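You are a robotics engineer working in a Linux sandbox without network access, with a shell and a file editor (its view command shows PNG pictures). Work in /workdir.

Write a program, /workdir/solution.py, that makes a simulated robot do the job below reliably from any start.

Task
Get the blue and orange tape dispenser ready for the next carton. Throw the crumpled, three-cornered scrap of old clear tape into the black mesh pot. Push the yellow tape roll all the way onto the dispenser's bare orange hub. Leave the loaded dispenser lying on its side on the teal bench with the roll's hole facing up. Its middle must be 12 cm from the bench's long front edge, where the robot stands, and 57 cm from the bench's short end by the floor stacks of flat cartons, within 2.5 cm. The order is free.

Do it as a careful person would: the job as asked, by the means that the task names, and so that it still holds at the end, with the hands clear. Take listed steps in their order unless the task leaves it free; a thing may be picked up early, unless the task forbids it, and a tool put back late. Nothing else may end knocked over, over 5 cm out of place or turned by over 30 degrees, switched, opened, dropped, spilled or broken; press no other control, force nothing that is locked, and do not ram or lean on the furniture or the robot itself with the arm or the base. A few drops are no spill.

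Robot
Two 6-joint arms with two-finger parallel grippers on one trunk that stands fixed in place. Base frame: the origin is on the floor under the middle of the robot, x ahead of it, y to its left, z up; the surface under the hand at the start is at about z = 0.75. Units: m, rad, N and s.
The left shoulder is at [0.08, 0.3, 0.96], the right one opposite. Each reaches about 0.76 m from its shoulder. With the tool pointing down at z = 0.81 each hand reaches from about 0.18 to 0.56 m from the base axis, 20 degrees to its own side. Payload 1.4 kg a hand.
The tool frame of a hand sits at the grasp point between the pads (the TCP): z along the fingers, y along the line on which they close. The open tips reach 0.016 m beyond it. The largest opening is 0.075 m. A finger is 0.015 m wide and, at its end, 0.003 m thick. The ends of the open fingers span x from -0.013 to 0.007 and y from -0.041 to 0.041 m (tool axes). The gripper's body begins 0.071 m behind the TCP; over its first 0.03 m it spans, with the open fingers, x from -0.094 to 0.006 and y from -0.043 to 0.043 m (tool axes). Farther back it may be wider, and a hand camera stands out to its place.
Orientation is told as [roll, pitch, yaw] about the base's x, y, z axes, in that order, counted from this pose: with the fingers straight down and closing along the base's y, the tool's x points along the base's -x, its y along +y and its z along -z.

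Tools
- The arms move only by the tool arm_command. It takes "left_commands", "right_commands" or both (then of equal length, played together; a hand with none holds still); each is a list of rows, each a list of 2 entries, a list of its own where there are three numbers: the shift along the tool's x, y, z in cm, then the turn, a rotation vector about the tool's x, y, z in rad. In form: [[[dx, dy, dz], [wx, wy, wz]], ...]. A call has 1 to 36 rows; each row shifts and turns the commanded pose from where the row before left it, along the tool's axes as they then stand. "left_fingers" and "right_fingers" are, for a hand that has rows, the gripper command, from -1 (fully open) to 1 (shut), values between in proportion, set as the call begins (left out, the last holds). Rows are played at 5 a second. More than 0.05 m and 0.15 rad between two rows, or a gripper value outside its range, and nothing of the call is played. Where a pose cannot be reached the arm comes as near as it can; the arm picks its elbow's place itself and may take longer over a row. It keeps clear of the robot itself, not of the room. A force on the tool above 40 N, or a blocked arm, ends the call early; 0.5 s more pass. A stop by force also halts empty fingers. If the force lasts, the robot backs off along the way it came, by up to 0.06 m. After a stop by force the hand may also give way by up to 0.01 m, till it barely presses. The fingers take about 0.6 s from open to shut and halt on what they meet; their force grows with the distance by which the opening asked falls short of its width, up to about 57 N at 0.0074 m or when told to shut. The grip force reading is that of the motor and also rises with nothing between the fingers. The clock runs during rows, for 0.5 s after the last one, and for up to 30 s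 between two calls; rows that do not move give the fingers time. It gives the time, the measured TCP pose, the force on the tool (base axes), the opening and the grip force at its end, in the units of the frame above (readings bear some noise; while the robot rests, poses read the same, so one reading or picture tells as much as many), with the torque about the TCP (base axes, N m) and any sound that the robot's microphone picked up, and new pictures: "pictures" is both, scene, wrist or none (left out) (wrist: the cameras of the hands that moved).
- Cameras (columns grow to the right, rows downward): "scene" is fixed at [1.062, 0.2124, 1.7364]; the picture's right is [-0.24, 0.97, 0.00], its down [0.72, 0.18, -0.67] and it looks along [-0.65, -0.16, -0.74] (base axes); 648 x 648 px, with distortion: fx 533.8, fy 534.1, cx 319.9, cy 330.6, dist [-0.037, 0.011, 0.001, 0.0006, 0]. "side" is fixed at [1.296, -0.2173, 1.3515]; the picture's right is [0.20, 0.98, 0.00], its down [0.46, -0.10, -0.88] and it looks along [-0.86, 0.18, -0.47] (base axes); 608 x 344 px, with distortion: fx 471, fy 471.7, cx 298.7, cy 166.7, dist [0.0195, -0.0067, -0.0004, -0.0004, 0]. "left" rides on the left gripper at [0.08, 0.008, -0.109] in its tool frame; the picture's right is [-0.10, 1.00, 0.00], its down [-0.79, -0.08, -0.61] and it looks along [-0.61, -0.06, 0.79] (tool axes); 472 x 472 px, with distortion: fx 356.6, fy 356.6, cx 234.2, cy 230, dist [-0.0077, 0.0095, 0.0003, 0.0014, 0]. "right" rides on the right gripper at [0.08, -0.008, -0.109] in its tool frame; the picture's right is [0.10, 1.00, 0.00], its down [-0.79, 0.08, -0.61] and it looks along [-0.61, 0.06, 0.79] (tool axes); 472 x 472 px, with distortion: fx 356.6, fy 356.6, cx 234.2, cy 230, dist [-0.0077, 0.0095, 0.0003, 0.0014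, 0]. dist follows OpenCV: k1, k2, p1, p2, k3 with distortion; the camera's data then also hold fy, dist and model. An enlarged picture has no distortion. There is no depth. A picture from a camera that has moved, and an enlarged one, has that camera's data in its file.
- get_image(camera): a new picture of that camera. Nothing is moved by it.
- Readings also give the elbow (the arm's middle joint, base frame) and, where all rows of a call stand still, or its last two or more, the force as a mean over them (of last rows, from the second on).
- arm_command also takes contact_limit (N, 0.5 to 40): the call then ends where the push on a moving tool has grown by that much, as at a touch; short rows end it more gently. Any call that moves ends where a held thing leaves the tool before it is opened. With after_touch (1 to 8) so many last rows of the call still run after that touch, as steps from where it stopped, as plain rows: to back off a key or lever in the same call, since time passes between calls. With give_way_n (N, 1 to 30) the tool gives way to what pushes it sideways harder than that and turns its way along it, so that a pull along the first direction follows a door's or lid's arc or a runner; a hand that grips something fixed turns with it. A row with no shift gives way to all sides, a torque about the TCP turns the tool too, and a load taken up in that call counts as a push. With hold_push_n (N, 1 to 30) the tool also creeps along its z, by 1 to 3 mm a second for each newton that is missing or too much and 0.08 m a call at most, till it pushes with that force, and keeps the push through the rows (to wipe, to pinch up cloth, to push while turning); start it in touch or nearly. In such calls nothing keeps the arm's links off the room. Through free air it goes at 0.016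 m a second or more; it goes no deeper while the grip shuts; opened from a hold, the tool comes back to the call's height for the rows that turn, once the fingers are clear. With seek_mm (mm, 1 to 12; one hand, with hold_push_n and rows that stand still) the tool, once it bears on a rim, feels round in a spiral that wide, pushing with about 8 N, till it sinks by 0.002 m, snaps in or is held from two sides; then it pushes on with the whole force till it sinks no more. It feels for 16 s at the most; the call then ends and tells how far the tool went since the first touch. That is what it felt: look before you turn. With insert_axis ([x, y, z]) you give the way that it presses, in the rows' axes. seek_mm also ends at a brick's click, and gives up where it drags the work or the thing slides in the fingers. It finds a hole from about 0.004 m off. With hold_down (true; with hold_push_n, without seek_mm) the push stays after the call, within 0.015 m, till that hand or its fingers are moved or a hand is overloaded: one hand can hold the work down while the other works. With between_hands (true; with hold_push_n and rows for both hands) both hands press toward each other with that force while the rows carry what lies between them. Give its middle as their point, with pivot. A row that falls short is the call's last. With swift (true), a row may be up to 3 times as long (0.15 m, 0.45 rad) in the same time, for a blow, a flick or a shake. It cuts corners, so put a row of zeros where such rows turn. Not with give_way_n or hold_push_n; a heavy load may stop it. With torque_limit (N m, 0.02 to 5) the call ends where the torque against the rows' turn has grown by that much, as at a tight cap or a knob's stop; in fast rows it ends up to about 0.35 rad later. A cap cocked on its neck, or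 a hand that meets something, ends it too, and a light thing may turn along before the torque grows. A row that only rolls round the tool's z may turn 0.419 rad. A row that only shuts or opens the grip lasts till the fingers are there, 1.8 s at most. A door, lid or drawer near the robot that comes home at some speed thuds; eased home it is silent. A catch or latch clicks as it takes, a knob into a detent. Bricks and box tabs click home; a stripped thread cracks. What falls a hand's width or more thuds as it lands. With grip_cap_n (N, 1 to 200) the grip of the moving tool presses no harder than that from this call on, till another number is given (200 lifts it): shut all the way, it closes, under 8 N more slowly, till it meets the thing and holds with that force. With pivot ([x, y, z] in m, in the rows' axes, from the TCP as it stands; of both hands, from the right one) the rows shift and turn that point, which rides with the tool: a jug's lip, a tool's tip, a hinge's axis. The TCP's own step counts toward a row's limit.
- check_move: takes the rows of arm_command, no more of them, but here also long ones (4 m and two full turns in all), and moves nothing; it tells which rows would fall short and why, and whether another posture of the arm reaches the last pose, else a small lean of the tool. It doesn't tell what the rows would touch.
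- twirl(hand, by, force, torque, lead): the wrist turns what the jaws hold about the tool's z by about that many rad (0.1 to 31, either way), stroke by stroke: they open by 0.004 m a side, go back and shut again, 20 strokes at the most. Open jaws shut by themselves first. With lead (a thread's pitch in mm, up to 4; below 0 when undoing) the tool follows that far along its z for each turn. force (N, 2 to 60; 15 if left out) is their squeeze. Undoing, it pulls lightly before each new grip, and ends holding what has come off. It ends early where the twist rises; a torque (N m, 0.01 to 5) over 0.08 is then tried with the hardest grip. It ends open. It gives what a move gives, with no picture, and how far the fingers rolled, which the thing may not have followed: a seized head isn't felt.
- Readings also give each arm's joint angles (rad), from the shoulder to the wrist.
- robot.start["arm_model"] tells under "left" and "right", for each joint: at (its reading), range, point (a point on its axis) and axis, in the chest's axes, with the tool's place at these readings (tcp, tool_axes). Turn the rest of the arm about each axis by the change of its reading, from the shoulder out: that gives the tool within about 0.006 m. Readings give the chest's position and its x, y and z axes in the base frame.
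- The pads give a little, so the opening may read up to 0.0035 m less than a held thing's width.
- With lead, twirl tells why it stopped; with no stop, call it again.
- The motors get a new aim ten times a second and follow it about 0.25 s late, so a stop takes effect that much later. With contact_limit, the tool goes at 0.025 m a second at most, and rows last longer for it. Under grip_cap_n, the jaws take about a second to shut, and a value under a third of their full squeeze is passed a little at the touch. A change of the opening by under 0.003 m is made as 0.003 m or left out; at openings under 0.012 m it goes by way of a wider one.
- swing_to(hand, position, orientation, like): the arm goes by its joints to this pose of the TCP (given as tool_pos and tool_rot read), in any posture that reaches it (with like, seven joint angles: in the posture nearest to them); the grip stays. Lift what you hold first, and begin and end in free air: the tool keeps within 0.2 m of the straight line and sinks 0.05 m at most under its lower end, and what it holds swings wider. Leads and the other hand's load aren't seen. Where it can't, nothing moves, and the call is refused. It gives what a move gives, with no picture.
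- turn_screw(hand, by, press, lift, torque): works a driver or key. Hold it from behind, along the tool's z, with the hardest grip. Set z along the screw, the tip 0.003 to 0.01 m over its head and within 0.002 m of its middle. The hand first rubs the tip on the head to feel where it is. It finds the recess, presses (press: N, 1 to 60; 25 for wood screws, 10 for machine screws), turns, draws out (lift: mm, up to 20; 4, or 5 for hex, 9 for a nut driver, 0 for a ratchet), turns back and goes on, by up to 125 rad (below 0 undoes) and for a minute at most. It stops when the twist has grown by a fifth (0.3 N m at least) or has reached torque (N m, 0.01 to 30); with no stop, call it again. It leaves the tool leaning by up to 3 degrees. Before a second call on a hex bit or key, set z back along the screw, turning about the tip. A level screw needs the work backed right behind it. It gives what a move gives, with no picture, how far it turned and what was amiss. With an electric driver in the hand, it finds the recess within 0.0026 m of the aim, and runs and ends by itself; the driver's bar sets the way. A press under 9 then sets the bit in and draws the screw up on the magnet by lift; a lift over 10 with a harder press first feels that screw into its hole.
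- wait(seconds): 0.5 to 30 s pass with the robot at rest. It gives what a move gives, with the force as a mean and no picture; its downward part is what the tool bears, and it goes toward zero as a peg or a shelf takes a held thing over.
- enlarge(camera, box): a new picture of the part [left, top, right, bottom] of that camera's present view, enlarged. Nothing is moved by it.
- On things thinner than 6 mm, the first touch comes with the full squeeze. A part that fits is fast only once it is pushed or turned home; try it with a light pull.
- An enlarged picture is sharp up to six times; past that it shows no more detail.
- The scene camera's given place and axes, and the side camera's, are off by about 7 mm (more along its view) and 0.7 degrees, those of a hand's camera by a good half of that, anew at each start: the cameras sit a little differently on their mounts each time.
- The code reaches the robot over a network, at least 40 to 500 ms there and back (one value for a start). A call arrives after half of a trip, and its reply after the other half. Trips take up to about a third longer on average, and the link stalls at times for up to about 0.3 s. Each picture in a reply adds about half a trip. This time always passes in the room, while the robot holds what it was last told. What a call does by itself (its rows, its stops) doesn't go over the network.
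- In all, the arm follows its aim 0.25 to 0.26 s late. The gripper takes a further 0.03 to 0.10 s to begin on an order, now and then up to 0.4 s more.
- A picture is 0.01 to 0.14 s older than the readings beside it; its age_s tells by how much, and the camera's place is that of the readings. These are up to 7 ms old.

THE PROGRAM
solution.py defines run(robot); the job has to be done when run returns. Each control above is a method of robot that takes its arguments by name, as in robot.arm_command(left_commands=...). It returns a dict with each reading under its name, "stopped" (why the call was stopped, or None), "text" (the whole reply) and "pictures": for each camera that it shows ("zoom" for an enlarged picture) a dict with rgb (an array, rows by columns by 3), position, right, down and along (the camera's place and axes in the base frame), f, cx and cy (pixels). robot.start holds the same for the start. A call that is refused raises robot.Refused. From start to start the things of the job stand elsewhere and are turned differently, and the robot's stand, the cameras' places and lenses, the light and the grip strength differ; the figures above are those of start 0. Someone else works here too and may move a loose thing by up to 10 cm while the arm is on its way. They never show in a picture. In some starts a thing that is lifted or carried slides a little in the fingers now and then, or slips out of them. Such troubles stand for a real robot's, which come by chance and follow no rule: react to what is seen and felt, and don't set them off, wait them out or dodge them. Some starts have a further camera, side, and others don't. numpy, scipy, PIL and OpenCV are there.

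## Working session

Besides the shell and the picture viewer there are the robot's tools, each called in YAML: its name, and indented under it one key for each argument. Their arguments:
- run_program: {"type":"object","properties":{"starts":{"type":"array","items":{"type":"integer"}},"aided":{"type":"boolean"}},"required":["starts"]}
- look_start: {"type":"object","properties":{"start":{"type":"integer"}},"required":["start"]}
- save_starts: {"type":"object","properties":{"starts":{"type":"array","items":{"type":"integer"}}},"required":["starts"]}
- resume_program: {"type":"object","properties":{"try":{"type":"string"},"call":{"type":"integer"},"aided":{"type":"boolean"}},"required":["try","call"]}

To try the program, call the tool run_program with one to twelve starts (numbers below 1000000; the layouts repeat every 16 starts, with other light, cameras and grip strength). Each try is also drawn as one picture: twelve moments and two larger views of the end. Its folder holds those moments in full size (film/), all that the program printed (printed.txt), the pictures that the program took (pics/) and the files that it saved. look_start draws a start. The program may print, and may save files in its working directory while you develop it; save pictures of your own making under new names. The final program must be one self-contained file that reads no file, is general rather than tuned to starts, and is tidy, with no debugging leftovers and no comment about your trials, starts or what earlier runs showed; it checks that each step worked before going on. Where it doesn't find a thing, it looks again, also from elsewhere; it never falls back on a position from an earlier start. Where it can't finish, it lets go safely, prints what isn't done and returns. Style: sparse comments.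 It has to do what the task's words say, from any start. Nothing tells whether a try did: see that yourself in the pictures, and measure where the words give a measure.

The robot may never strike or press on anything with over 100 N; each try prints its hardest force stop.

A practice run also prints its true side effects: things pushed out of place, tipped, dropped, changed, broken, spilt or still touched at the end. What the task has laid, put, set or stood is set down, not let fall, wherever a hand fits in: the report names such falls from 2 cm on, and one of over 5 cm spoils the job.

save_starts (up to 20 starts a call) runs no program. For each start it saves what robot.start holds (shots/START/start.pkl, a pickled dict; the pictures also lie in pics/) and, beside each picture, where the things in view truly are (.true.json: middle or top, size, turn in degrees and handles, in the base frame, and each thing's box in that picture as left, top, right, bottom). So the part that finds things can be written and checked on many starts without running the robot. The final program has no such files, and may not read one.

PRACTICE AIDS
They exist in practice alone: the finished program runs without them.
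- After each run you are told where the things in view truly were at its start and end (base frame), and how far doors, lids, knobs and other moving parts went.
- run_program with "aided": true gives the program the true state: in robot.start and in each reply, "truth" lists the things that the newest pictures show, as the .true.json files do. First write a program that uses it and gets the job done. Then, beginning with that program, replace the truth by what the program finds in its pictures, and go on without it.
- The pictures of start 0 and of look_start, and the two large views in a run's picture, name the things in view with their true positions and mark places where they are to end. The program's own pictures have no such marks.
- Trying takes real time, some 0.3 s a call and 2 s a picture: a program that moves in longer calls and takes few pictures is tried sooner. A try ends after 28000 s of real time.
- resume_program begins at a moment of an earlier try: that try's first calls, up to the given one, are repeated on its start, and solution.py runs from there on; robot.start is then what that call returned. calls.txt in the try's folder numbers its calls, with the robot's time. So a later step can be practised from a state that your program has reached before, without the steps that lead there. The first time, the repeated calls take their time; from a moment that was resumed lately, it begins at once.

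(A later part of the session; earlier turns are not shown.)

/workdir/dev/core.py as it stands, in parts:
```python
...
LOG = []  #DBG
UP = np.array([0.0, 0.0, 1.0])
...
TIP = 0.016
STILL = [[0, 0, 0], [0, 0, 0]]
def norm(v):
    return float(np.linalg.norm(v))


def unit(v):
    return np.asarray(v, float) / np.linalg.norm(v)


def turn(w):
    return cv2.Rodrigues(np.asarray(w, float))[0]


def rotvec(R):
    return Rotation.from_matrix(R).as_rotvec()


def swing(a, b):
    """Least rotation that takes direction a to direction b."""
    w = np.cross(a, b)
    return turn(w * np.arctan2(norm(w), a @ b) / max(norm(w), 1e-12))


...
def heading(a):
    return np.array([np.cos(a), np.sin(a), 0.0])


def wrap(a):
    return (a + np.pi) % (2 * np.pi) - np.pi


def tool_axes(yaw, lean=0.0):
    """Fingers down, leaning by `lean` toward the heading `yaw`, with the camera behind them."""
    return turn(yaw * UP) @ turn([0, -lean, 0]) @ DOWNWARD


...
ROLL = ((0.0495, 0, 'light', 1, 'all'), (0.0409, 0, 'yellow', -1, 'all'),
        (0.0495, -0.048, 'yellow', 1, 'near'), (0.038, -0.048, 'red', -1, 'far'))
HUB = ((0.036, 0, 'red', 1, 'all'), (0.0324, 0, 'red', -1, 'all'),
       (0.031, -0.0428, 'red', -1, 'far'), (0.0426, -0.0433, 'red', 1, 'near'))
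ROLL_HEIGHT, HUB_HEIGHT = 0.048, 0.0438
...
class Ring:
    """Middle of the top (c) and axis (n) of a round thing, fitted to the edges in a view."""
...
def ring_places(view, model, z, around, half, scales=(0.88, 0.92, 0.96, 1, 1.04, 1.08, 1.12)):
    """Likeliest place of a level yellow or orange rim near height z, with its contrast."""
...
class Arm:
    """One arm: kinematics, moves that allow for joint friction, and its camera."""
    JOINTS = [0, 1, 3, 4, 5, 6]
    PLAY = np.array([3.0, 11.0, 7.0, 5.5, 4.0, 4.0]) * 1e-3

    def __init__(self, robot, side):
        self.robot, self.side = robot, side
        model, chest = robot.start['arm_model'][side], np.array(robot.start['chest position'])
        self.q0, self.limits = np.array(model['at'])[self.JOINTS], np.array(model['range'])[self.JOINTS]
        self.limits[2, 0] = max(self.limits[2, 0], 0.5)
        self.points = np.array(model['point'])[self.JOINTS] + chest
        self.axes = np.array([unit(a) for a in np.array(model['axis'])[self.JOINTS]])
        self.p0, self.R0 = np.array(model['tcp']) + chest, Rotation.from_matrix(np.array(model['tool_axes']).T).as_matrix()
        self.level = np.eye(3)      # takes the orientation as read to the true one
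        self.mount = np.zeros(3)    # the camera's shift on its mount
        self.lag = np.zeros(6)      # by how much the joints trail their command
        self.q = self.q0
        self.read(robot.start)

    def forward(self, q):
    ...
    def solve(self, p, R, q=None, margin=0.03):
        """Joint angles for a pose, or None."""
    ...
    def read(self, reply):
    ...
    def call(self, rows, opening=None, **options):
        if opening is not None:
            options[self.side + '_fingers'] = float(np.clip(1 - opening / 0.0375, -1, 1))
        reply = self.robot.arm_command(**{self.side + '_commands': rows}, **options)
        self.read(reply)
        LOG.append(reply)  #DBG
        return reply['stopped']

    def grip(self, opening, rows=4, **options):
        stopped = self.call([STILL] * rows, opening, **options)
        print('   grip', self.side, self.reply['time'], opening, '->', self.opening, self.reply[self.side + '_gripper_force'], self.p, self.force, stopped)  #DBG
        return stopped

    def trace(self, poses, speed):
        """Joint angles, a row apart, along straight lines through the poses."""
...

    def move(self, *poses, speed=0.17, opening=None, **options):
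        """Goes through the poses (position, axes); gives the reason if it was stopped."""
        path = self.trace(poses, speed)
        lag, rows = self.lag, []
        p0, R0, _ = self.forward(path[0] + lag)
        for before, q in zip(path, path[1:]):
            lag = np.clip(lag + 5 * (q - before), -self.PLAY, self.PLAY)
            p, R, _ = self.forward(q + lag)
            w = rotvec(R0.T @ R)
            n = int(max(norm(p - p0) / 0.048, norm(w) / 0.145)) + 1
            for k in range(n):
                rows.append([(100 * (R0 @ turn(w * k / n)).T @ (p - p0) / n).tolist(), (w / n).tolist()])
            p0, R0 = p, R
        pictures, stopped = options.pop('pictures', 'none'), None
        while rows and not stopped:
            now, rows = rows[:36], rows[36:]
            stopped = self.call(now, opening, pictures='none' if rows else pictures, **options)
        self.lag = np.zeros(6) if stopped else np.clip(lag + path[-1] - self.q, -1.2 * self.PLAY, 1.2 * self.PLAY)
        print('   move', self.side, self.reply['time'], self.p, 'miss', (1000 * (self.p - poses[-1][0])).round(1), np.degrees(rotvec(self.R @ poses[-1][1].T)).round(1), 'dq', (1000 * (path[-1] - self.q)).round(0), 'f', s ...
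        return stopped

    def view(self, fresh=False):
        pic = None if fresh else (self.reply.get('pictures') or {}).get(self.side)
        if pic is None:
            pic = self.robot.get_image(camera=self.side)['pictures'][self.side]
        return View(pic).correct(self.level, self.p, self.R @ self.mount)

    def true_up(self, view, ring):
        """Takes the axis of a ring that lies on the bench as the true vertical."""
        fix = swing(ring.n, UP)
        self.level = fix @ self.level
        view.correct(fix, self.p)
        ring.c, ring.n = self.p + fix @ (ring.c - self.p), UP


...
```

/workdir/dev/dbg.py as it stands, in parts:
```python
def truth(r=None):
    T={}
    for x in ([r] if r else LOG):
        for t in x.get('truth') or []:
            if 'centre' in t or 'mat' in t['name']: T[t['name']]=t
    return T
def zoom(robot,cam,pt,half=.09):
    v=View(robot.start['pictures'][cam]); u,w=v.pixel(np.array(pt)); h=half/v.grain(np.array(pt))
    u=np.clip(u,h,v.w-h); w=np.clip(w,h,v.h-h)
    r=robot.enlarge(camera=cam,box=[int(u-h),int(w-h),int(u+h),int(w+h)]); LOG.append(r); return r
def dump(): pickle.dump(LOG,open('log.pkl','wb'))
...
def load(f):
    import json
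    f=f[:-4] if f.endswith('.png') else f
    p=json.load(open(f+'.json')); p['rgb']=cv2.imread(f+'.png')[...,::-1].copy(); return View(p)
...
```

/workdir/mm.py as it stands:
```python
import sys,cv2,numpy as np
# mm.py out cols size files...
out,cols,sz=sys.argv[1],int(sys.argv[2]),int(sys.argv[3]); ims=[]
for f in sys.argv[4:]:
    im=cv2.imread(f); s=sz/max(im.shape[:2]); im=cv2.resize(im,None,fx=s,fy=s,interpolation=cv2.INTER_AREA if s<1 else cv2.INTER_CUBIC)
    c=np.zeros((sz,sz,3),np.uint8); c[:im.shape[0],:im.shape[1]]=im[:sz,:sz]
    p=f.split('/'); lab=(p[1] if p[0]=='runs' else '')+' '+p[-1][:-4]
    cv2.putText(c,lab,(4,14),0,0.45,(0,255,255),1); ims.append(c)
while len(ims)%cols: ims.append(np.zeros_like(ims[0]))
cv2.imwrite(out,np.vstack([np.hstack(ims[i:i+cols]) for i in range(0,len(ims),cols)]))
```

run_program:
  starts: [1]
  aided: true

```text
start 1: the program ran to its end; ended at 61 s after 35 calls; force stops 0; side effects: none; picture: runs/008_start1/film.png
truly, at the start (base frame, m): crumpled tape scrap middle [0.384, -0.057, 0.755], turned -164.0 degrees; pen pot top [0.43, -0.284, 0.754], turned 39.0 degrees; tape hub middle [0.517, 0.01, 0.773], turned to -0.1 degrees (shut 0.0, open 360.0); tape dispenser middle [0.528, -0.015, 0.78], turned 118.0 degrees; teal bench mat top [0.43, 0.07, 0.75], turned -90.0 degrees; pen pot middle [0.43, -0.284, 0.799], turned 39.0 degrees; marker pen middle [0.5, 0.4, 0.759], turned -90.0 degrees; new tape roll middle [0.45, 0.15, 0.774], turned -90.0 degrees; sleeve offcut middle [0.605, -0.41, 0.751], turned -90.0 degrees; sleeve offcut middle [0.63, -0.339, 0.747], turned -90.0 degrees; sleeve offcut middle [0.632, -0.348, 0.75], turned -89.0 degrees; sleeve offcut middle [0.635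, -0.296, 0.747], turned -90.0 degrees; sleeve offcut middle [0.649, -0.395, 0.747], turned -90.0 degrees; sleeve offcut middle [0.671, -0.294, 0.747], turned -90.0 degrees; sleeve snippet middle [0.608, 0.486, 0.751], turned -90.0 degrees; tape brake middle [0.476, -0.012, 0.78], turned to -0.0 degrees (shut 0.0, open 7.0)
truly, at the end (base frame, m): crumpled tape scrap middle [0.367, -0.068, 0.755], turned -135.0 degrees; pen pot top [0.43, -0.284, 0.754], turned 39.0 degrees; tape hub middle [0.35, 0.034, 0.773], turned to 9.0 degrees (shut 0.0, open 360.0); tape dispenser middle [0.361, 0.01, 0.78], turned 120.0 degrees; teal bench mat top [0.43, 0.07, 0.75], turned -90.0 degrees; new tape roll middle [0.35, 0.034, 0.781], turned -86.0 degrees; pen pot middle [0.43, -0.284, 0.799], turned 39.0 degrees; tape brake middle [0.31, 0.011, 0.78], turned to -0.0 degrees (shut 0.0, open 7.0); pressure roller middle [0.417, -0.017, 0.78], turned to -0.3 degrees (shut 0.0, open 360.0); sleeve offcut middle [0.605, -0.41, 0.751], turned -90.0 degrees; sleeve offcut middle [0.63, -0.339, 0.747], turned -90.0 degrees; sleeve offcut middle [0.632, -0.348, 0.75], turned -89.0 degrees; sleeve offcut middle [0.635, -0.296, 0.747], turned -90.0 degrees; sleeve offcut middle [0.649, -0.395, 0.747], turned -90.0 degrees; sleeve offcut middle [0.671, -0.294, 0.747], turned -90.0 degrees; sleeve offcut middle [0.663, -0.156, 0.745], turned -90.0 degrees
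truly, parts that move: tape hub turns from 0 (shut) to 360 (open) degrees: -0.1 at the start, -0.1 to 9.8 on the way, 9 at the end; tape brake turns from 0 (shut) to 7 (open) degrees: -0 at the start, -0 to -0 on the way, -0 at the end; pressure roller turns from 0 (shut) to 360 (open) degrees: 0 at the start, -0.3 to 0 on the way, -0.3 at the end
[0.3512 0.0355 0.845 ] [ 0.0413 -0.2642] 0.6083333333333333 0.6372549019607843
hub [0.3409 0.0292 0.817 ] 0.04583333333333333 0.28205128205128205 off [ 10.2911   6.5607 -20.0335] [0.354, 0.036, 0.819] [0.354, 0.035, 0.773]
   move left 43.5 [0.3496 0.0764 0.8383] miss [ 0.6 -0.4 -0.1] [-0.  -0.2 -0. ] dq [-1.  1. -1.  4. -2. -1.] f [-2.9  2.   0.3] op 0.0127 
roll [0.3522 0.0331 0.8436] [-0.3512 -0.015 ] 0.6208333333333333 0.6360655737704918
hub [0.3502 0.0329 0.7948] 0.175 0.3888888888888889 off [2.3019 0.2781 0.8172] [0.356, 0.035, 0.817] [0.354, 0.035, 0.773]
   move left 46.1 [0.3494 0.0753 0.8376] miss [-0.2 -1.1  7.3] [-0.4  0.1  0.1] dq [  1.  12.  12. -21.   7.  -2.] f [-0.1  0.9  3.3] op 0.0127 
{'name': 'new tape roll', 'centre': [0.356, 0.033, 0.817], 'size': [0.099, 0.099, 0.048], 'yaw': -87.0, 'tilt': 1, 'foot_top_z': [0.792, 0.842]} [0.354, 0.035, 0.773] 
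   move left 47.9 [0.3493 0.0751 0.8372] miss [-0.1 -0.2  7.6] [0. 0. 0.] dq [ -1.  12.  13. -25.  -0.  -1.] f [-1.   1.1  6.1] op 0.0127 
{'name': 'new tape roll', 'centre': [0.356, 0.033, 0.817], 'size': [0.099, 0.099, 0.048], 'yaw': -87.0, 'tilt': 1, 'foot_top_z': [0.792, 0.842]} [0.354, 0.035, 0.773] 
   move left 49.7 [0.3484 0.0746 0.8367] miss [-0.9 -0.5  7.5] [-0.5  0.1  0.1] dq [  1.  16.   6. -19.   8.  -1.] f [ 2.4  0.8 11.7] op 0.0127 
{'name': 'new tape roll', 'centre': [0.355, 0.032, 0.817], 'size': [0.099, 0.099, 0.048], 'yaw': -87.0, 'tilt': 1, 'foot_top_z': [0.792, 0.843]} [0.354, 0.035, 0.773] 
   move left 51.5 [0.3481 0.0746 0.8364] miss [-0.3  0.   7.7] [-0.3 -0.2 -0.1] dq [  0.  18.   4. -16.   2.   1.] f [ 2.5 -0.2 14.7] op 0.0127 
{'name': 'new tape roll', 'centre': [0.354, 0.032, 0.818], 'size': [0.099, 0.099, 0.048], 'yaw': -87.0, 'tilt': 1, 'foot_top_z': [0.792, 0.843]} [0.354, 0.035, 0.773] 
   move left 53.3 [0.3483 0.0748 0.8358] miss [0.2 0.2 7.4] [-0.2  0.2  0. ] dq [  3.  10.  15. -27.   5.   3.] f [ 1.6  0.  17.3] op 0.0127 
{'name': 'new tape roll', 'centre': [0.354, 0.033, 0.818], 'size': [0.099, 0.099, 0.048], 'yaw': -87.0, 'tilt': 2, 'foot_top_z': [0.792, 0.843]} [0.354, 0.035, 0.773] 
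   grip left 56.8 0.04 -> 0.0397 0.1 [0.3477 0.0757 0.8379] [-2.   0.5  0.6] None
{'name': 'new tape roll', 'centre': [0.35, 0.034, 0.781], 'size': [0.099, 0.099, 0.048], 'yaw': -86.0, 'tilt': 0, 'foot_top_z': [0.757, 0.805]} 
   move left 59.0 [0.3491 0.0742 0.8561] miss [  1.4  -1.5 -31.8] [ 0.2 -1.  -0. ] dq [ -6. -31. -79. 123. -12.  -6.] f [ 4.  -2.4 -2.2] op 0.0397
```

```bash
cd /workdir; R=runs/008_start1; cut -c1-220 $R/printed.txt | head -52; ls $R/pics | grep png | tr '\n' ' '; python3 mm.py v/a.png 4 480 $R/ins0.022.png $R/ins0.012.png $R/ins0.004.png $R/ins0.002.png $(ls $R/pics/*zoom.png)
```

```text
lean 0.3
   move left 2.9 [0.4979 0.0702 0.875 ] miss [0.9 0.2 1. ] [0.  0.1 0. ] dq [ 1. -4. 12. -8.  1.  1.] f [-6.9  4.3 -1.6] op 0.075 
see 144 [0.5143 0.0081 0.7931] rawtilt [1.1345 1.0487] 0.98 0.87
   move left 4.7 [0.5146 0.0426 0.8543] miss [0.3 0.5 1.2] [ 0.1 -0.2  0. ] dq [ 0.  3. -1. -0. -3.  1.] f [-13.5   7.4  -1.8] op 0.0298 
see 153 [0.5134 0.0073 0.7935] rawtilt [1.2279 1.1596] 0.99 0.94
   move left 6.0 [0.5144 0.041  0.8216] miss [ 1.  -0.3  0.1] [ 0.  -0.  -0.1] dq [ 0. -6. 11. -5.  0.  1.] f [1.  0.1 3.1] op 0.0298 
see 121 [0.5137 0.0074 0.7932] rawtilt [1.0639 1.2361] 0.91 0.82
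   move left 8.2 [0.5125 0.0421 0.7871] miss [-1.2  0.7 -2.1] [0.1 0.2 0.1] dq [ 0. -1. -6.  2.  1. -1.] f [ 1.2 -0.9  1.1] op 0.0298 
see 85 [0.5132 0.0076 0.7936] rawtilt [1.0744 1.2233] 0.82 0.71
   grip left 10.3 0 -> 0.0062 58.1 [0.5111 0.0428 0.7846] [-5.   3.6  1.9] None
see 65 [0.514  0.0093 0.7945] rawtilt [1.2751 2.286 ] 0.75 0.67
   move left 12.1 [0.5067 0.0461 0.7864] miss [ -4.4   3.3 -10.2] [1.  1.5 0.2] dq [  1. -24.   7. -15.  -2.  -1.] f [ 6.3 -3.  -2.7] op 0.0062 
see 64 [0.5094 0.0124 0.7959] rawtilt [2.1409 1.7973] 0.74 0.65
   move left 16.7 [0.35   0.0638 0.7867] miss [-1.7  2.   0.3] [0.2 0.  0.1] dq [-0.  6. -9. -1. -3. -1.] f [ 3.8 -2.4 -2.7] op 0.0062 
see 66 [0.3526 0.03   0.797 ] rawtilt [0.7005 2.8197] 0.77 0.68
{'name': 'tape dispenser', 'centre': [0.366, 0.007, 0.784], 'size': [0.14, 0.09, 0.059], 'yaw': 116.0, 'tilt': 2, 'foot_top_z': [0.752, 0.815]}
   move left 18.3 [0.3483 0.0658 0.7843] miss [-1.7  2.   1.1] [0.4 0.3 0. ] dq [  0.   5.  -2. -11.  -3.   0.] f [ 0.6 -0.5  1.6] op 0.0062 
see 53 [0.3511 0.0322 0.7943] rawtilt [0.9287 2.6939] 0.76 0.67
   grip left 20.4 0.03 -> 0.0301 0.0 [0.3505 0.0642 0.7843] [ 1.5 -0.8  0.7] None
   move left 22.3 [0.3516 0.0634 0.8388] miss [ 1.1 -0.8  4.5] [-0.7 -0.6  0. ] dq [ 2. 15. -4.  4.  3. -0.] f [-0.6  0.2 -2.5] op 0.0301 
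see 125 [0.3517 0.0338 0.7938] rawtilt [1.3524 1.1104] 0.96 0.86
{'name': 'tape dispenser', 'centre': [0.364, 0.01, 0.78], 'size': [0.14, 0.09, 0.059], 'yaw': 116.0, 'tilt': 0, 'foot_top_z': [0.75, 0.809]} {'name': 'tape hub', 'centre': [0.354, 0.035, 0.773], 'moves': 'turns', 'axis':
   move left 24.8 [0.4491 0.1941 0.8737] miss [-0.9  0.1  5.7] [-0.6 -0.6  0.3] dq [  3.  22. -13.   3.   8.  -3.] f [-11.4   0.8  -1.1] op 0.0301 
see 142 [0.4476 0.1504 0.7994] rawtilt [1.7398 0.8832] 0.95 0.96
   move left 26.2 [0.4494 0.1921 0.8603] miss [ 1.8 -1.8  0.9] [-0.5 -0.2 -0.4] dq [-1. -2.  9. -0.  7.  6.] f [-6.6  1.5  1.7] op 0.0403 
see 134 [0.4475 0.1484 0.7989] rawtilt [1.23   0.8627] 0.93 0.95
   move left 27.5 [0.4467 0.1916 0.826 ] miss [-0.8 -0.3 -0.9] [-0.1  0.6 -0.1] dq [  0.  -9.  10. -11.   4.   3.] f [0.6 0.3 2.4] op 0.0403 
see 127 [0.4476 0.1482 0.7991] rawtilt [1.0228 0.9994] 0.85 0.88
   move left 29.4 [0.4471 0.1922 0.7962] miss [-0.5  0.5 -0.9] [ 0.1  0.1 -0.3] dq [-0. -1. -3.  2. -1.  5.] f [-0.9  0.1  2. ] op 0.0403 
see 94 [0.4471 0.1481 0.7992] rawtilt [1.0678 0.9342] 0.61 0.73
   grip left 31.6 0 -> 0.0127 57.9 [0.4471 0.1917 0.7942] [ 2.4 -0.9  3.8] None
see 96 [0.4505 0.1489 0.7999] rawtilt [1.0985 1.6844] 0.61 0.73
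   move left 34.0 [0.4447 0.1932 0.8547] miss [-2.4  1.5 -7.5] [ 0.9  0.8 -0.4] dq [ -3. -14.  -8.   5. -12.   4.] f [ 1.8 -0.8 -3.5] op 0.0127 
see 97 [0.4481 0.1498 0.8595] rawtilt [1.8952 0.718 ] 0.6 0.7
   move left 37.1 [0.3487 0.0779 0.8588] miss [0.3 0.7 0. ] [ 0.1  0.1 -0.4] dq [ 1. -3.  4. -4. -0.  8.] f [ 5.3 -1.8 -0.9] op 0.0127 
roll [0.3516 0.0348 0.8641] [ 0.2298 -0.074 ] 0.6291666666666667 0.6372549019607843
hub [0.3501 0.0333 0.7956] 0.2625 0.6923076923076923 off [ 1.2327  1.5887 20.4224] [0.355, 0.036, 0.837] [0.354, 0.035, 0.773]
   move left 39.2 [0.3491 0.077  0.85  ] miss [0.2 0.2 1.6] [ 0.1 -0.3 -0.1] dq [-2.  5. -1. -1. -5. -0.] f [-0.8  1.6  1. ] op 0.0127 
roll [0.352  0.034  0.8554] [-0.2722 -0.1956] 0.6208333333333333 0.6327868852459017
hub [0.3524 0.032  0.7919] 0.15 0.36363636363636365 off [-0.1919  2.2573 15.5632] [0.356, 0.036, 0.829] [0.354, 0.035, 0.773]
   move left 41.3 [0.3485 0.0786 0.8398] miss [-0.3  1.9 -0.4] [ 0.3 -0.1  0.1] dq [ 1.  3. -6.  2. -6.  0.] f [-2.3  1.6  1. ] op 0.0127 
roll [0.3512 0.0355 0.845 ] [ 0.0413 -0.2642] 0.6083333333333333 0.6372549019607843
hub [0.3409 0.0292 0.817 ] 0.04583333333333333 0.28205128205128205 off [ 10.2911   6.5607 -20.0335] [0.354, 0.036, 0.819] [0.354, 0.035, 0.773]
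   move left 43.5 [0.3496 0.0764 0.8383] miss [ 0.6 -0.4 -0.1] [-0.  -0.2 -0. ] dq [-1.  1. -1.  4. -2. -1.] f [-2.9  2.   0.3] op 0.0127 
roll [0.3522 0.0331 0.8436] [-0.3512 -0.015 ] 0.6208333333333333 0.6360655737704918
hub [0.3502 0.0329 0.7948] 0.175 0.3888888888888889 off [2.3019 0.2781 0.8172] [0.356, 0.035, 0.817] [0.354, 0.035, 0.773]
   move left 46.1 [0.3494 0.0753 0.8376] miss [-0.2 -1.1  7.3] [-0.4  0.1  0.1] dq [  1.  12.  12. -21.   7.  -2.] f [-0.1  0.9  3.3] op 0.0127 
{'name': 'new tape roll', 'centre': [0.356, 0.033, 0.817], 'size': [0.099, 0.099, 0.048], 'yaw': -87.0, 'tilt': 1, 'foot_top_z': [0.792, 0.842]} [0.354, 0.035, 0.773] 
   move left 47.9 [0.3493 0.0751 0.8372] miss [-0.1 -0.2  7.6] [0. 0. 0.] dq [ -1.  12.  13. -25.  -0.  -1.] f [-1.   1.1  6.1] op 0.0127 
{'name': 'new tape roll', 'centre': [0.356, 0.033, 0.817], 'size': [0.099, 0.099, 0.048], 'yaw': -87.0, 'tilt': 1, 'foot_top_z': [0.792, 0.842]} [0.354, 0.035, 0.773] 
   move left 49.7 [0.3484 0.0746 0.8367] miss [-0.9 -0.5  7.5] [-0.5  0.1  0.1] dq [  1.  16.   6. -19.   8.  -1.] f [ 2.4  0.8 11.7] op 0.0127 
{'name': 'new tape roll', 'centre': [0.355, 0.032, 0.817], 'size': [0.099, 0.099, 0.048], 'yaw': -87.0, 'tilt': 1, 'foot_top_z': [0.792, 0.843]} [0.354, 0.035, 0.773] 
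000_left.png 000_right.png 000_scene.png 000_side.png 001_left.png 002_left.png 003_left.png 005_left.png 006_left.png 007_left.png 007_scene.png 008_zoom.png 009_left.png 009_scene.png 010_left.png 012_left.png 012_scene.png 013_left.png 014_left.png 015_left.png 017_left.png 018_left.png 019_left.png 019_scene.png 020_left.png 020_scene.png 021_zoom.png 022_left.png 022_scene.png 023_zoom.png 024_left.png 024_scene.png 025_zoom.png 026_left.png 026_scene.png 027_zoom.png 028_left.png 028_scene.png 029_left.png 029_scene.png 030_left.png 030_scene.png 031_left.png 031_scene.png 032_left.png 032_scene.png 033_zoom.png 034_left.png 034_scene.png 035_left.png 035_scene.png 036_zoom.png 037_zoom.png 
```

View /workdir/v/a.png

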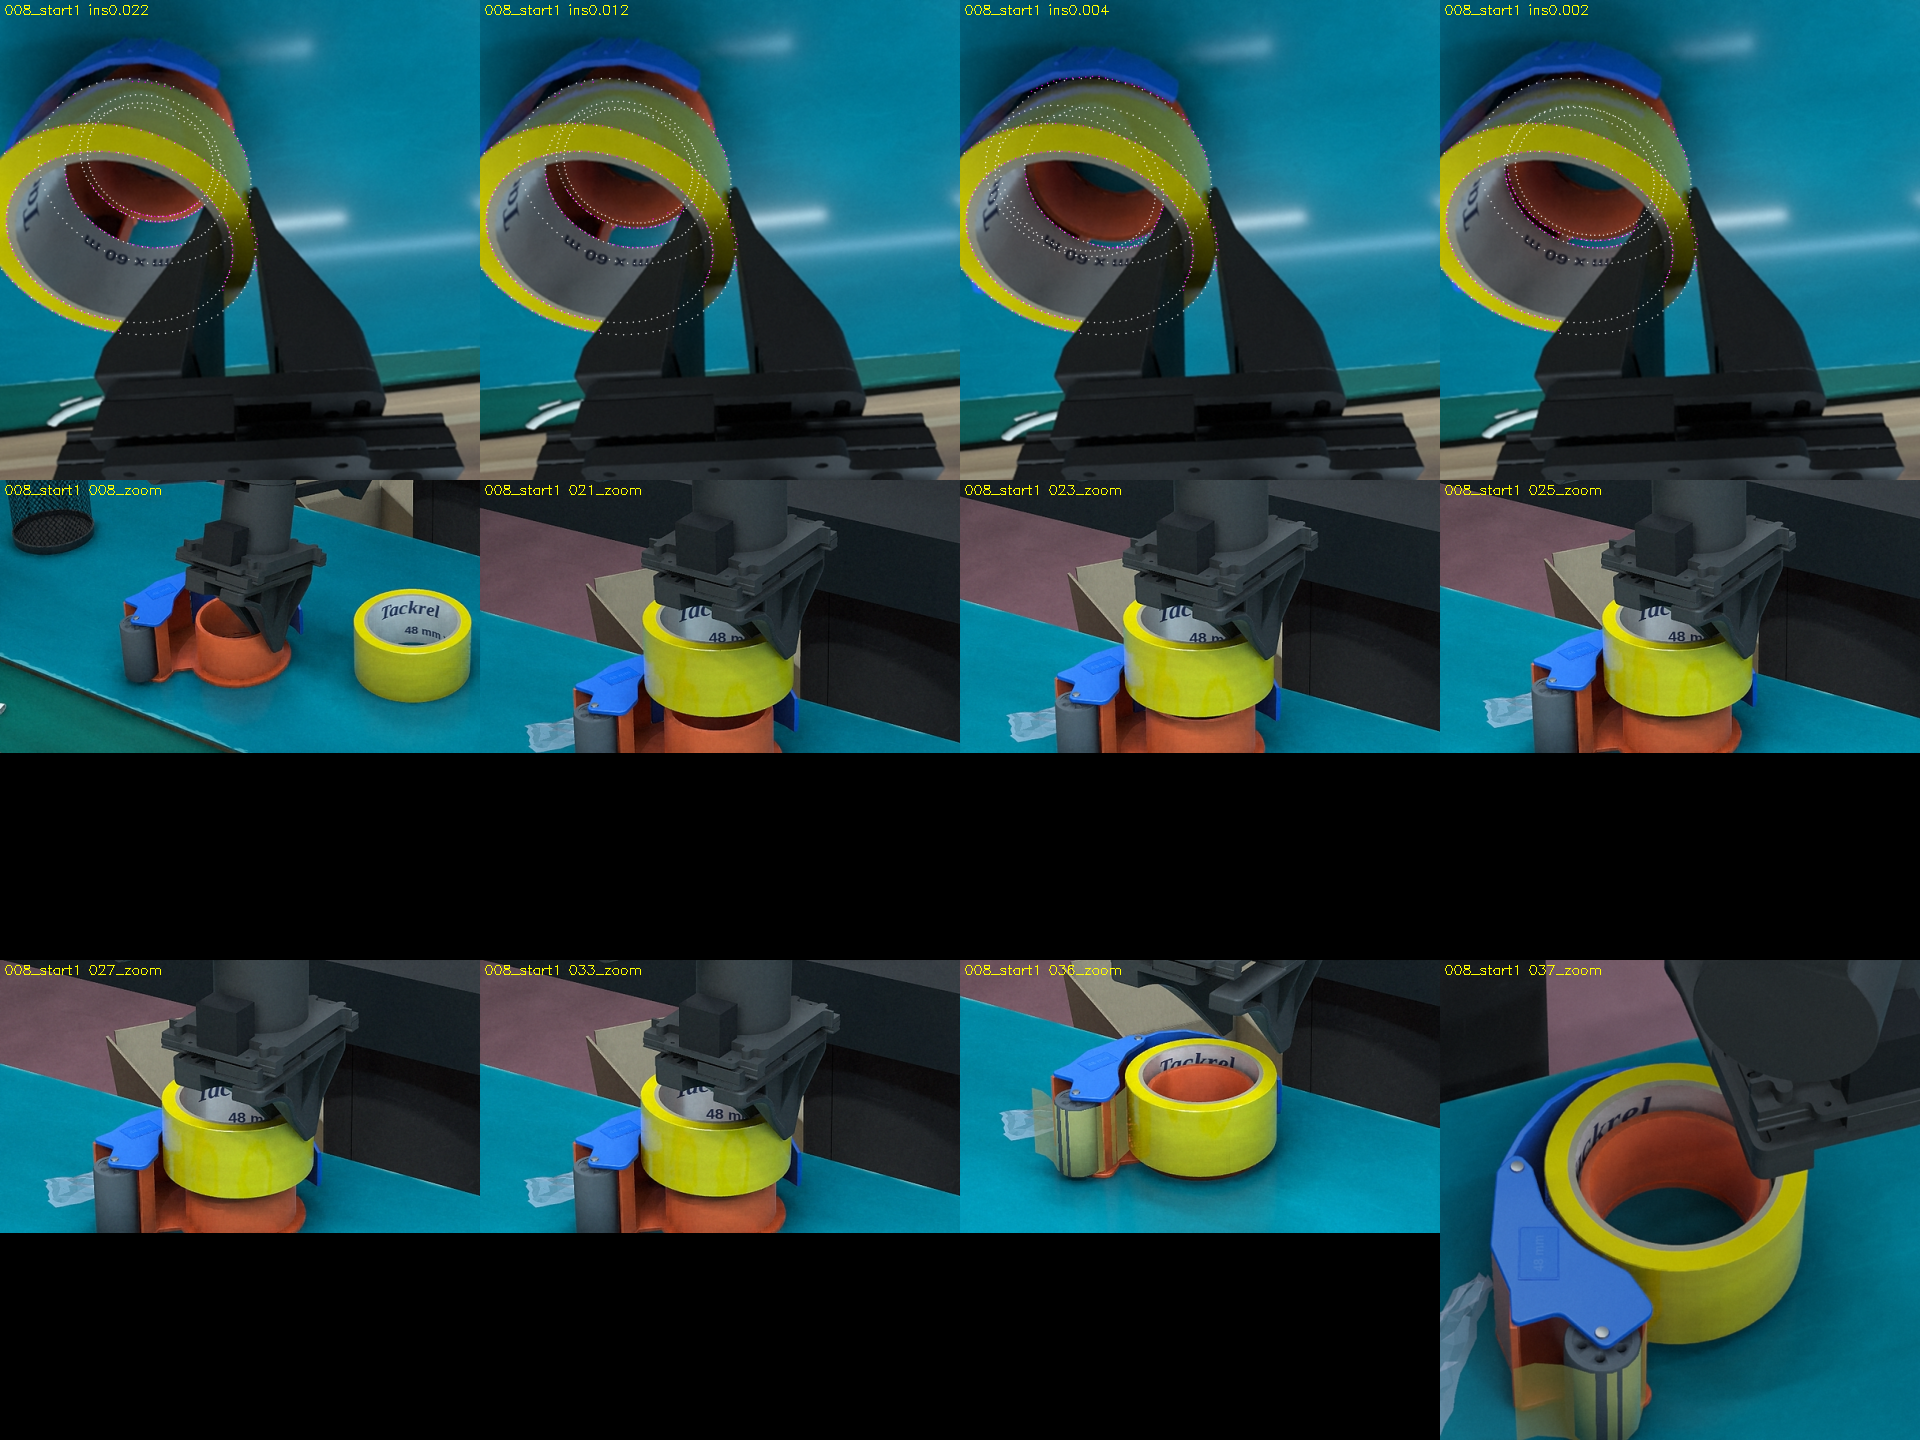

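```bash
cd /workdir; python3 - <<'E'
s=open('dev/core.py').read()
s=s.replace("""    PLAY = np.array([3.0, 11.0, 7.0, 5.5, 4.0, 4.0]) * 1e-3
""","""    PLAY = np.array([3.0, 11.0, 7.0, 5.5, 4.0, 4.0]) * 1e-3    # rad lost to friction
    GIVE = 1 / np.array([80.0, 80.0, 80.0, 10.0, 10.0, 10.0])   # rad per N m
""")
s=s.replace("""        self.q = self.q0
        self.read""","""        self.load = (0.0, np.zeros(3))  # weight borne, and where in the tool's axes
        self.q = self.q0
        self.read""")
a=s.index("    def move(self"); b=s.index("    def view(self")
s=s[:a]+'''    def sag(self, q, force=np.zeros(3)):
        """The lead that the joints need to bear the load and to exert a force at the fingertips."""
        _, R, J = self.forward(q)
        weight, arm = self.load[0] * UP, R @ self.load[1]
        return self.GIVE * (J.T @ np.r_[weight + force, np.cross(arm, weight) + np.cross(TIP * R[:, 2], force)])

    def move(self, *poses, speed=0.17, opening=None, pictures='none', **options):
        """Goes through the poses (position, axes); gives the reason if it was stopped."""
        path = self.trace(poses, speed)
        play, aims = np.clip(self.lag - self.sag(self.q), -2 * self.PLAY, 2 * self.PLAY), []
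        for before, q in zip(path, path[1:]):
            play = np.clip(play + 6 * (q - before), np.minimum(play, -self.PLAY), np.maximum(play, self.PLAY))
            if np.abs(q - before).max() > 0.03:
                play = np.clip(play, -self.PLAY, self.PLAY)
            aims.append(q + play + self.sag(q))
        stopped = self.follow(aims, opening, pictures, **options)
        print('   move', self.side, self.reply['time'], self.p, 'miss', (1000 * (self.p - poses[-1][0])).round(1), np.degrees(rotvec(self.R @ poses[-1][1].T)).round(1), 'dq', (1000 * (path[-1] - self.q)).round(0), 'lag', (1000 * self.lag).round(0), 'f', self.force, 'op', self.opening, stopped or '')  #DBG
        return stopped

    def push(self, force, rows=6, pictures='none'):
        """Leans on what the fingertips touch, with a force that grows evenly."""
        lead = self.sag(self.q, force)
        stopped = self.follow([self.q + self.lag + s * (lead - self.lag) for s in np.linspace(0, 1, rows + 1)[1:]], None, pictures)
        print('   push', self.side, self.reply['time'], self.p, 'lag', (1000 * self.lag).round(0), 'f', self.force, stopped or '')  #DBG
        return stopped

    def follow(self, aims, opening, pictures, **options):
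        rows, stopped = [], None
        p0, R0, _ = self.forward(self.q + self.lag)
        for q in aims:
            p, R, _ = self.forward(q)
            w = rotvec(R0.T @ R)
            n = int(max(norm(p - p0) / 0.048, norm(w) / 0.145)) + 1
            rows += [[(100 * (R0 @ turn(w * k / n)).T @ (p - p0) / n).tolist(), (w / n).tolist()] for k in range(n)]
            p0, R0 = p, R
        while rows and not stopped:
            now, rows = rows[:36], rows[36:]
            stopped = self.call(now, opening, pictures='none' if rows else pictures, **options)
        self.lag = self.sag(self.q) if stopped else aims[-1] - self.q
        return stopped

'''+s[b:]
s=s.replace("""        stopped = self.call([STILL] * rows, opening, **options)
""","""        aim = self.q + self.lag
        stopped = self.call([STILL] * rows, opening, **options)
        self.lag = self.sag(self.q) if stopped else aim - self.q
""")
open('dev/core.py','w').write(s)
E
cat > dev/e3.py <<'E'
def see(L,model,c,level=True,half=.16):
    v=L.view(); sc,g=ring_places(v,model,c[2],c,half); g=Ring(v,model,g)
    raw=L.level.T@g.n
    if level: L.true_up(v,g)
    print('see',round(sc),g.c,'rawtilt',np.degrees(raw[:2]),round(g.seen,2),round(g.share,2)); return g
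def pinch(L,model,c,rm,R,op,depth):
    for h in (.06,.028):
        L.move((c+rm*R[:,1]+h*UP,R),opening=op,pictures='wrist'); c=see(L,model,c).c
    L.move((c+rm*R[:,1]+(TIP-depth)*UP,R),speed=.05)
    L.grip(0,pictures='wrist')
    return see(L,model,c,False).c
def st(n): t=truth()[n]; return (n,t['centre'],t.get('yaw'),t.get('tilt'),t.get('foot_top_z'))
def scrap(robot):
    A=Arm(robot,'right'); T=truth(); s=T['crumpled tape scrap']; pot=np.array(T['pen pot']['centre']); pot[2]=.848
    yaw=np.radians(s['yaw']+90); c=np.array(s['centre'])+.008*heading(yaw); c[2]=.75
    if abs(wrap(yaw-.6))>1.7: yaw+=np.pi
    R=tool_axes(yaw,0)
    A.move((A.p+.06*UP,A.R),(c+.17*UP,R),(c+.1*UP,R),pictures='both')
    print(st('crumpled tape scrap')); s=truth()['crumpled tape scrap']; c=np.array(s['centre'])+.008*heading(np.radians(s['yaw']+90)); c[2]=.75
    A.move((c+.05*UP,R),opening=.06,pictures='wrist')
    A.move((c+.022*UP,R),speed=.05,pictures='wrist'); zoom(robot,'side',c)
    A.move((c+.010*UP,R),speed=.03,pictures='wrist'); zoom(robot,'side',c)
    A.grip(0,rows=8,pictures='wrist',grip_cap_n=15); zoom(robot,'side',c); print(st('crumpled tape scrap'))
    A.move((c+.06*UP,R),speed=.08,pictures='both'); zoom(robot,'side',c); print(st('crumpled tape scrap'))
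    R2=tool_axes(0.1,1.0)
    A.move((c+.18*UP,R),(pot+[-.06,0,.07],tool_axes(.1,.2)),pictures='both'); see_=A.view()
    A.move((pot+.06*UP+.01*heading(.1),R2),pictures='both'); zoom(robot,'side',pot,.13); print(st('crumpled tape scrap'))
    A.move((pot+.01*UP+.01*heading(.1),R2),speed=.05,pictures='both'); zoom(robot,'side',pot,.13); print(st('crumpled tape scrap'))
    A.grip(.05,pictures='both'); zoom(robot,'side',pot,.13); print(st('crumpled tape scrap'),A.reply['text'][-200:])
    A.move((pot+.06*UP,R2),(pot+[-.02,0,.07],tool_axes(0,.1)),pictures='both'); zoom(robot,'scene',pot-.04*UP)
    A.move(([.3,-.4,.92],tool_axes(0,0)))
def run(robot):
    LOG.append(robot.start)
    scrap(robot)
    T=truth(); L=Arm(robot,'left')
    roll=np.r_[T['new tape roll']['centre'][:2],.798]; hub=np.r_[T['tape hub']['centre'][:2],.794]
    goal=np.array(T['teal bench mat']['top'])+[-.06-.011,-.07+.025,.044]
    for lean in (0,.15,.3,.45,.6):
        R=tool_axes(0,lean)
        if L.solve(hub+[0,.034,.07],R,margin=.15) is not None: break
    print('lean',lean)
    L.move((L.p+[0,0,.02],L.R),(hub+[-.02,.06,.08],R),pictures='wrist')
    c=pinch(L,HUB,see(L,HUB,hub).c,.034,R,.03,.02)
    L.load=(1.5,L.R.T@(c+[.01,-.02,0]-L.p))
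    L.move((L.p+.012*UP,R),speed=.04,pictures='wrist'); g=see(L,HUB,c+.012*UP,False)
    d=(goal-c)*[1,1,0]
    L.move((L.p+d,R),speed=.06,pictures='wrist'); g=see(L,HUB,goal+.012*UP,False); print(st('tape dispenser'))
    L.load=(0,np.zeros(3))
    L.move((L.p-(g.c[2]-c[2]+.001)*UP,R),speed=.03,pictures='wrist'); see(L,HUB,goal,False)
    L.grip(.03)
    L.move((L.p+.05*UP,R),speed=.08,pictures='wrist'); hub=see(L,HUB,goal).c; print(st('tape dispenser'),st('tape hub'))
    R=tool_axes(0,0)
    L.move((roll+[0,.044,.07],R),pictures='wrist')
    c=pinch(L,ROLL,see(L,ROLL,roll).c,.0435,R,.04,.018)
    L.load=(1.3,L.R.T@(c-L.p))
    L.move((L.p+.068*UP,R),speed=.08,pictures='wrist'); g=see(L,ROLL,c+.068*UP,False)
    rc=L.R.T@(g.c-L.p); rn=L.R.T@g.n
    def pose(bottom,n):
        Rn=swing(R@rn,n)@R
        return bottom+ROLL_HEIGHT*n-Rn@rc,Rn
    def report():
        nonlocal rc,rn
        v=L.view(); g=Ring(v,ROLL,L.p+L.R@rc,L.R@rn); rc=L.R.T@(g.c-L.p); rn=L.R.T@g.n
        print('roll bottom',1000*(g.c-ROLL_HEIGHT*g.n-hub),np.degrees(g.n[:2]),round(g.seen,2),st('new tape roll'),st('tape hub')[1])
    out=heading(1.3); tl=lambda a: unit(UP+np.tan(np.radians(a))*out)
    L.move(pose(hub+.022*UP,UP),speed=.1,pictures='wrist'); report()
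    L.move(pose(hub+.012*UP+.006*out,tl(10)),speed=.05,pictures='wrist'); report()
    L.move(pose(hub+.001*UP+.006*out,tl(10)),speed=.03,pictures='wrist'); report(); zoom(robot,'side',hub+.02*UP)
    L.move(pose(hub+.001*UP-.006*out,tl(10)),speed=.02,pictures='wrist'); report(); zoom(robot,'side',hub+.02*UP)
    L.move(pose(hub-.005*UP-.005*out,tl(3)),speed=.02,pictures='wrist'); report(); zoom(robot,'side',hub+.02*UP)
    L.move(pose(hub-.015*UP-.001*out,tl(0)),speed=.03,pictures='wrist'); report()
    L.load=(0,np.zeros(3))
    L.move(pose(hub-.035*UP,tl(0)),speed=.03,pictures='wrist'); report()
    L.push(-8*UP,pictures='wrist'); report()
    L.push(0*UP,pictures='wrist'); report()
    L.grip(.03,pictures='wrist'); report(); print(L.reply['text'][-200:])
    L.move((L.p+.04*UP,R),speed=.08,pictures='wrist'); g=see(L,ROLL,hub+.01*UP)
    L.move((g.c+.03*UP+.044*R[:,1],R),opening=0); L.move((g.c+.016*UP+.044*R[:,1],R),speed=.03)
    for f in (10,20,28,0): L.push(-f*UP,pictures='wrist'); print(st('new tape roll'),L.reply['text'][-100:])
    L.move((L.p+.05*UP,R),speed=.08,pictures='both'); zoom(robot,'side',hub); zoom(robot,'scene',hub)
    dump()
E
cat dev/core.py dev/dbg.py dev/e3.py > solution.py
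```

```text
(no output)
```

run_program:
  starts: [2]
  aided: true

```text
start 2: the program ran to its end; ended at 94 s after 59 calls; force stops 0; side effects: none; picture: runs/009_start2/film.png
truly, at the start (base frame, m): crumpled tape scrap middle [0.327, -0.034, 0.755], turned 10.0 degrees; pen pot top [0.526, -0.232, 0.754], turned 61.0 degrees; tape hub middle [0.513, -0.012, 0.773], turned to -0.1 degrees (shut 0.0, open 360.0); tape dispenser middle [0.524, -0.037, 0.78], turned 118.0 degrees; teal bench mat top [0.43, 0.07, 0.75], turned -90.0 degrees; pen pot middle [0.526, -0.232, 0.799], turned 61.0 degrees; marker pen middle [0.5, 0.4, 0.759], turned -90.0 degrees; new tape roll middle [0.45, 0.15, 0.774], turned -90.0 degrees; sleeve offcut middle [0.605, -0.41, 0.751], turned -90.0 degrees; sleeve offcut middle [0.63, -0.339, 0.747], turned -90.0 degrees; sleeve offcut middle [0.632, -0.348, 0.75], turned -89.0 degrees; sleeve offcut middle [0.635, -0.296, 0.747], turned -90.0 degrees; tape brake middle [0.472, -0.034, 0.78], turned to -0.0 degrees (shut 0.0, open 7.0); sleeve offcut middle [0.649, -0.395, 0.747], turned -90.0 degrees; sleeve offcut middle [0.671, -0.294, 0.747], turned -90.0 degrees; sleeve snippet middle [0.608, 0.486, 0.751], turned -90.0 degrees
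truly, at the end (base frame, m): crumpled tape scrap middle [0.528, -0.234, 0.772], turned -57.0 degrees; pen pot top [0.529, -0.233, 0.754], turned 61.0 degrees; tape hub middle [0.356, 0.033, 0.773], turned to 11.6 degrees (shut 0.0, open 360.0); tape dispenser middle [0.368, 0.008, 0.78], turned 120.0 degrees; teal bench mat top [0.43, 0.07, 0.75], turned -90.0 degrees; new tape roll middle [0.356, 0.032, 0.781], turned -82.0 degrees; tape brake middle [0.316, 0.01, 0.78], turned to -0.0 degrees (shut 0.0, open 7.0); pressure roller middle [0.423, -0.019, 0.78], turned to -0.8 degrees (shut 0.0, open 360.0); pen pot middle [0.529, -0.233, 0.799], turned 61.0 degrees; sleeve offcut middle [0.605, -0.41, 0.751], turned -90.0 degrees; marker pen middle [0.5, 0.4, 0.759], turned -90.0 degrees; sleeve offcut middle [0.632, -0.348, 0.75], turned -89.0 degrees; sleeve offcut middle [0.63, -0.339, 0.747], turned -90.0 degrees; sleeve offcut middle [0.649, -0.395, 0.747], turned -90.0 degrees; sleeve offcut middle [0.635, -0.296, 0.747], turned -90.0 degrees; sleeve offcut middle [0.663, -0.156, 0.745], turned -90.0 degrees
truly, parts that move: tape hub turns from 0 (shut) to 360 (open) degrees: -0.1 at the start, -0.1 to 11.6 on the way, 11.6 at the end; tape brake turns from 0 (shut) to 7 (open) degrees: -0 at the start, -0 to -0 on the way, -0 at the end; pressure roller turns from 0 (shut) to 360 (open) degrees: 0 at the start, -0.8 to 0 on the way, -0.8 at the end
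6, 0.036, 0.773]
   push left 78.5 [0.3473 0.0764 0.8095] lag [ 1.  2. -0.  1.  2. -0.] f [-0.2  0.5 -1.1] 
roll bottom [ -1.6441   1.3295 -34.1736] [ 0.2985 -0.0895] 0.67 ('new tape roll', [0.355, 0.037, 0.784], -86.0, 1, [0.76, 0.809]) [0.356, 0.036, 0.773]
   grip left 80.2 0.03 -> 0.0301 0.0 [0.3445 0.0797 0.811 ] [1.1 0.5 1.9] None
roll bottom [ -2.7494  -3.5599 -37.9174] [0.7552 0.1853] 0.6 ('new tape roll', [0.356, 0.033, 0.781], -82.0, 0, [0.756, 0.806]) [0.356, 0.033, 0.773]
elbow: [0.1151, -0.319, 1.221]
left joints allow a turn about the tool's z of: [2.793, -1.396]
chest position: [-0.0002, 0.0001, 0.9598]
chest axes: [[1.0, 0.0, 0.0], [0.0, 1.0, 0.0], [0.0, 0.0, 1.0]]
   move left 81.7 [0.3437 0.0813 0.8495] miss [-0.8  1.6 -1.5] [ 0.3 -0.  -0.1] dq [-0.  1. -8.  4. -5.  3.] lag [ -3.  -3. -15.  10.  -9.  -1.] f [-2.6  1.  -1.9] op 0.0301 
see 126 [0.3536 0.0294 0.8023] rawtilt [0.4593 2.8202] 0.86 0.67
   move left 83.2 [0.3544 0.0746 0.8326] miss [0.8 1.2 0.3] [-0.1 -0.6  0.1] dq [  2.   9. -12.  12.  -4.   0.] lag [ -1.  20. -19.   7.  -8.  -4.] f [-4.4  1.9  0.3] op 0.0 
   move left 84.6 [0.3519 0.0742 0.8208] miss [-1.7  0.8  2.5] [ 0.1  0.1 -0.3] dq [-2.  8. -4. -7. -1.  3.] lag [  1.  29.   3. -13.  -9.  -1.] f [ 1.4 -0.6  4. ] op 0.0 
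   push left 86.4 [0.3523 0.0768 0.8176] lag [  2.  41.  16. -23.  22.   2.] f [0.  0.7 8.4] 
('new tape roll', [0.356, 0.034, 0.781], -81.0, 3, [0.754, 0.808]) on: [-0.0003, 0.0001, 0.9598]
chest axes: [[1.0, 0.0, 0.0001], [0.0, 1.0, 0.0], [-0.0001, 0.0, 1.0]]
   push left 88.2 [0.3525 0.0775 0.8158] lag [  0.  85.  44. -60.  56.  -5.] f [ 0.5 -0.2 18.6] 
('new tape roll', [0.356, 0.034, 0.781], -81.0, 4, [0.753, 0.808]) [-0.0004, 0.0, 0.9598]
chest axes: [[1.0, 0.0, 0.0002], [0.0, 1.0, 0.0001], [-0.0002, -0.0001, 1.0]]
   push left 90.1 [0.352  0.0786 0.8142] lag [  0. 119.  63. -90.  79.  -3.] f [-1.2  0.7 27.2] 
('new tape roll', [0.356, 0.034, 0.781], -81.0, 4, [0.753, 0.808]) [-0.0005, 0.0, 0.9598]
chest axes: [[1.0, 0.0, 0.0003], [0.0, 1.0, 0.0001], [-0.0003, -0.0001, 1.0]]
   push left 92.0 [0.353  0.0774 0.8191] lag [ 2.  9.  6. -9.  7. -0.] f [-0.1 -0.5  0.9] 
('new tape roll', [0.356, 0.034, 0.781], -81.0, 3, [0.754, 0.808]) on: [-0.0002, 0.0001, 0.9598]
chest axes: [[1.0, 0.0, 0.0001], [0.0, 1.0, 0.0], [-0.0001, 0.0, 1.0]]
   move left 93.6 [0.3527 0.0778 0.8675] miss [-0.3  0.4 -1.6] [-0.1  0.1  0. ] dq [ 2. -1. -6.  6.  3.  1.] lag [ -1. -12. -13.  11.  -1.  -3.] f [-3.1  1.5 -2.5] op 0.0
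```

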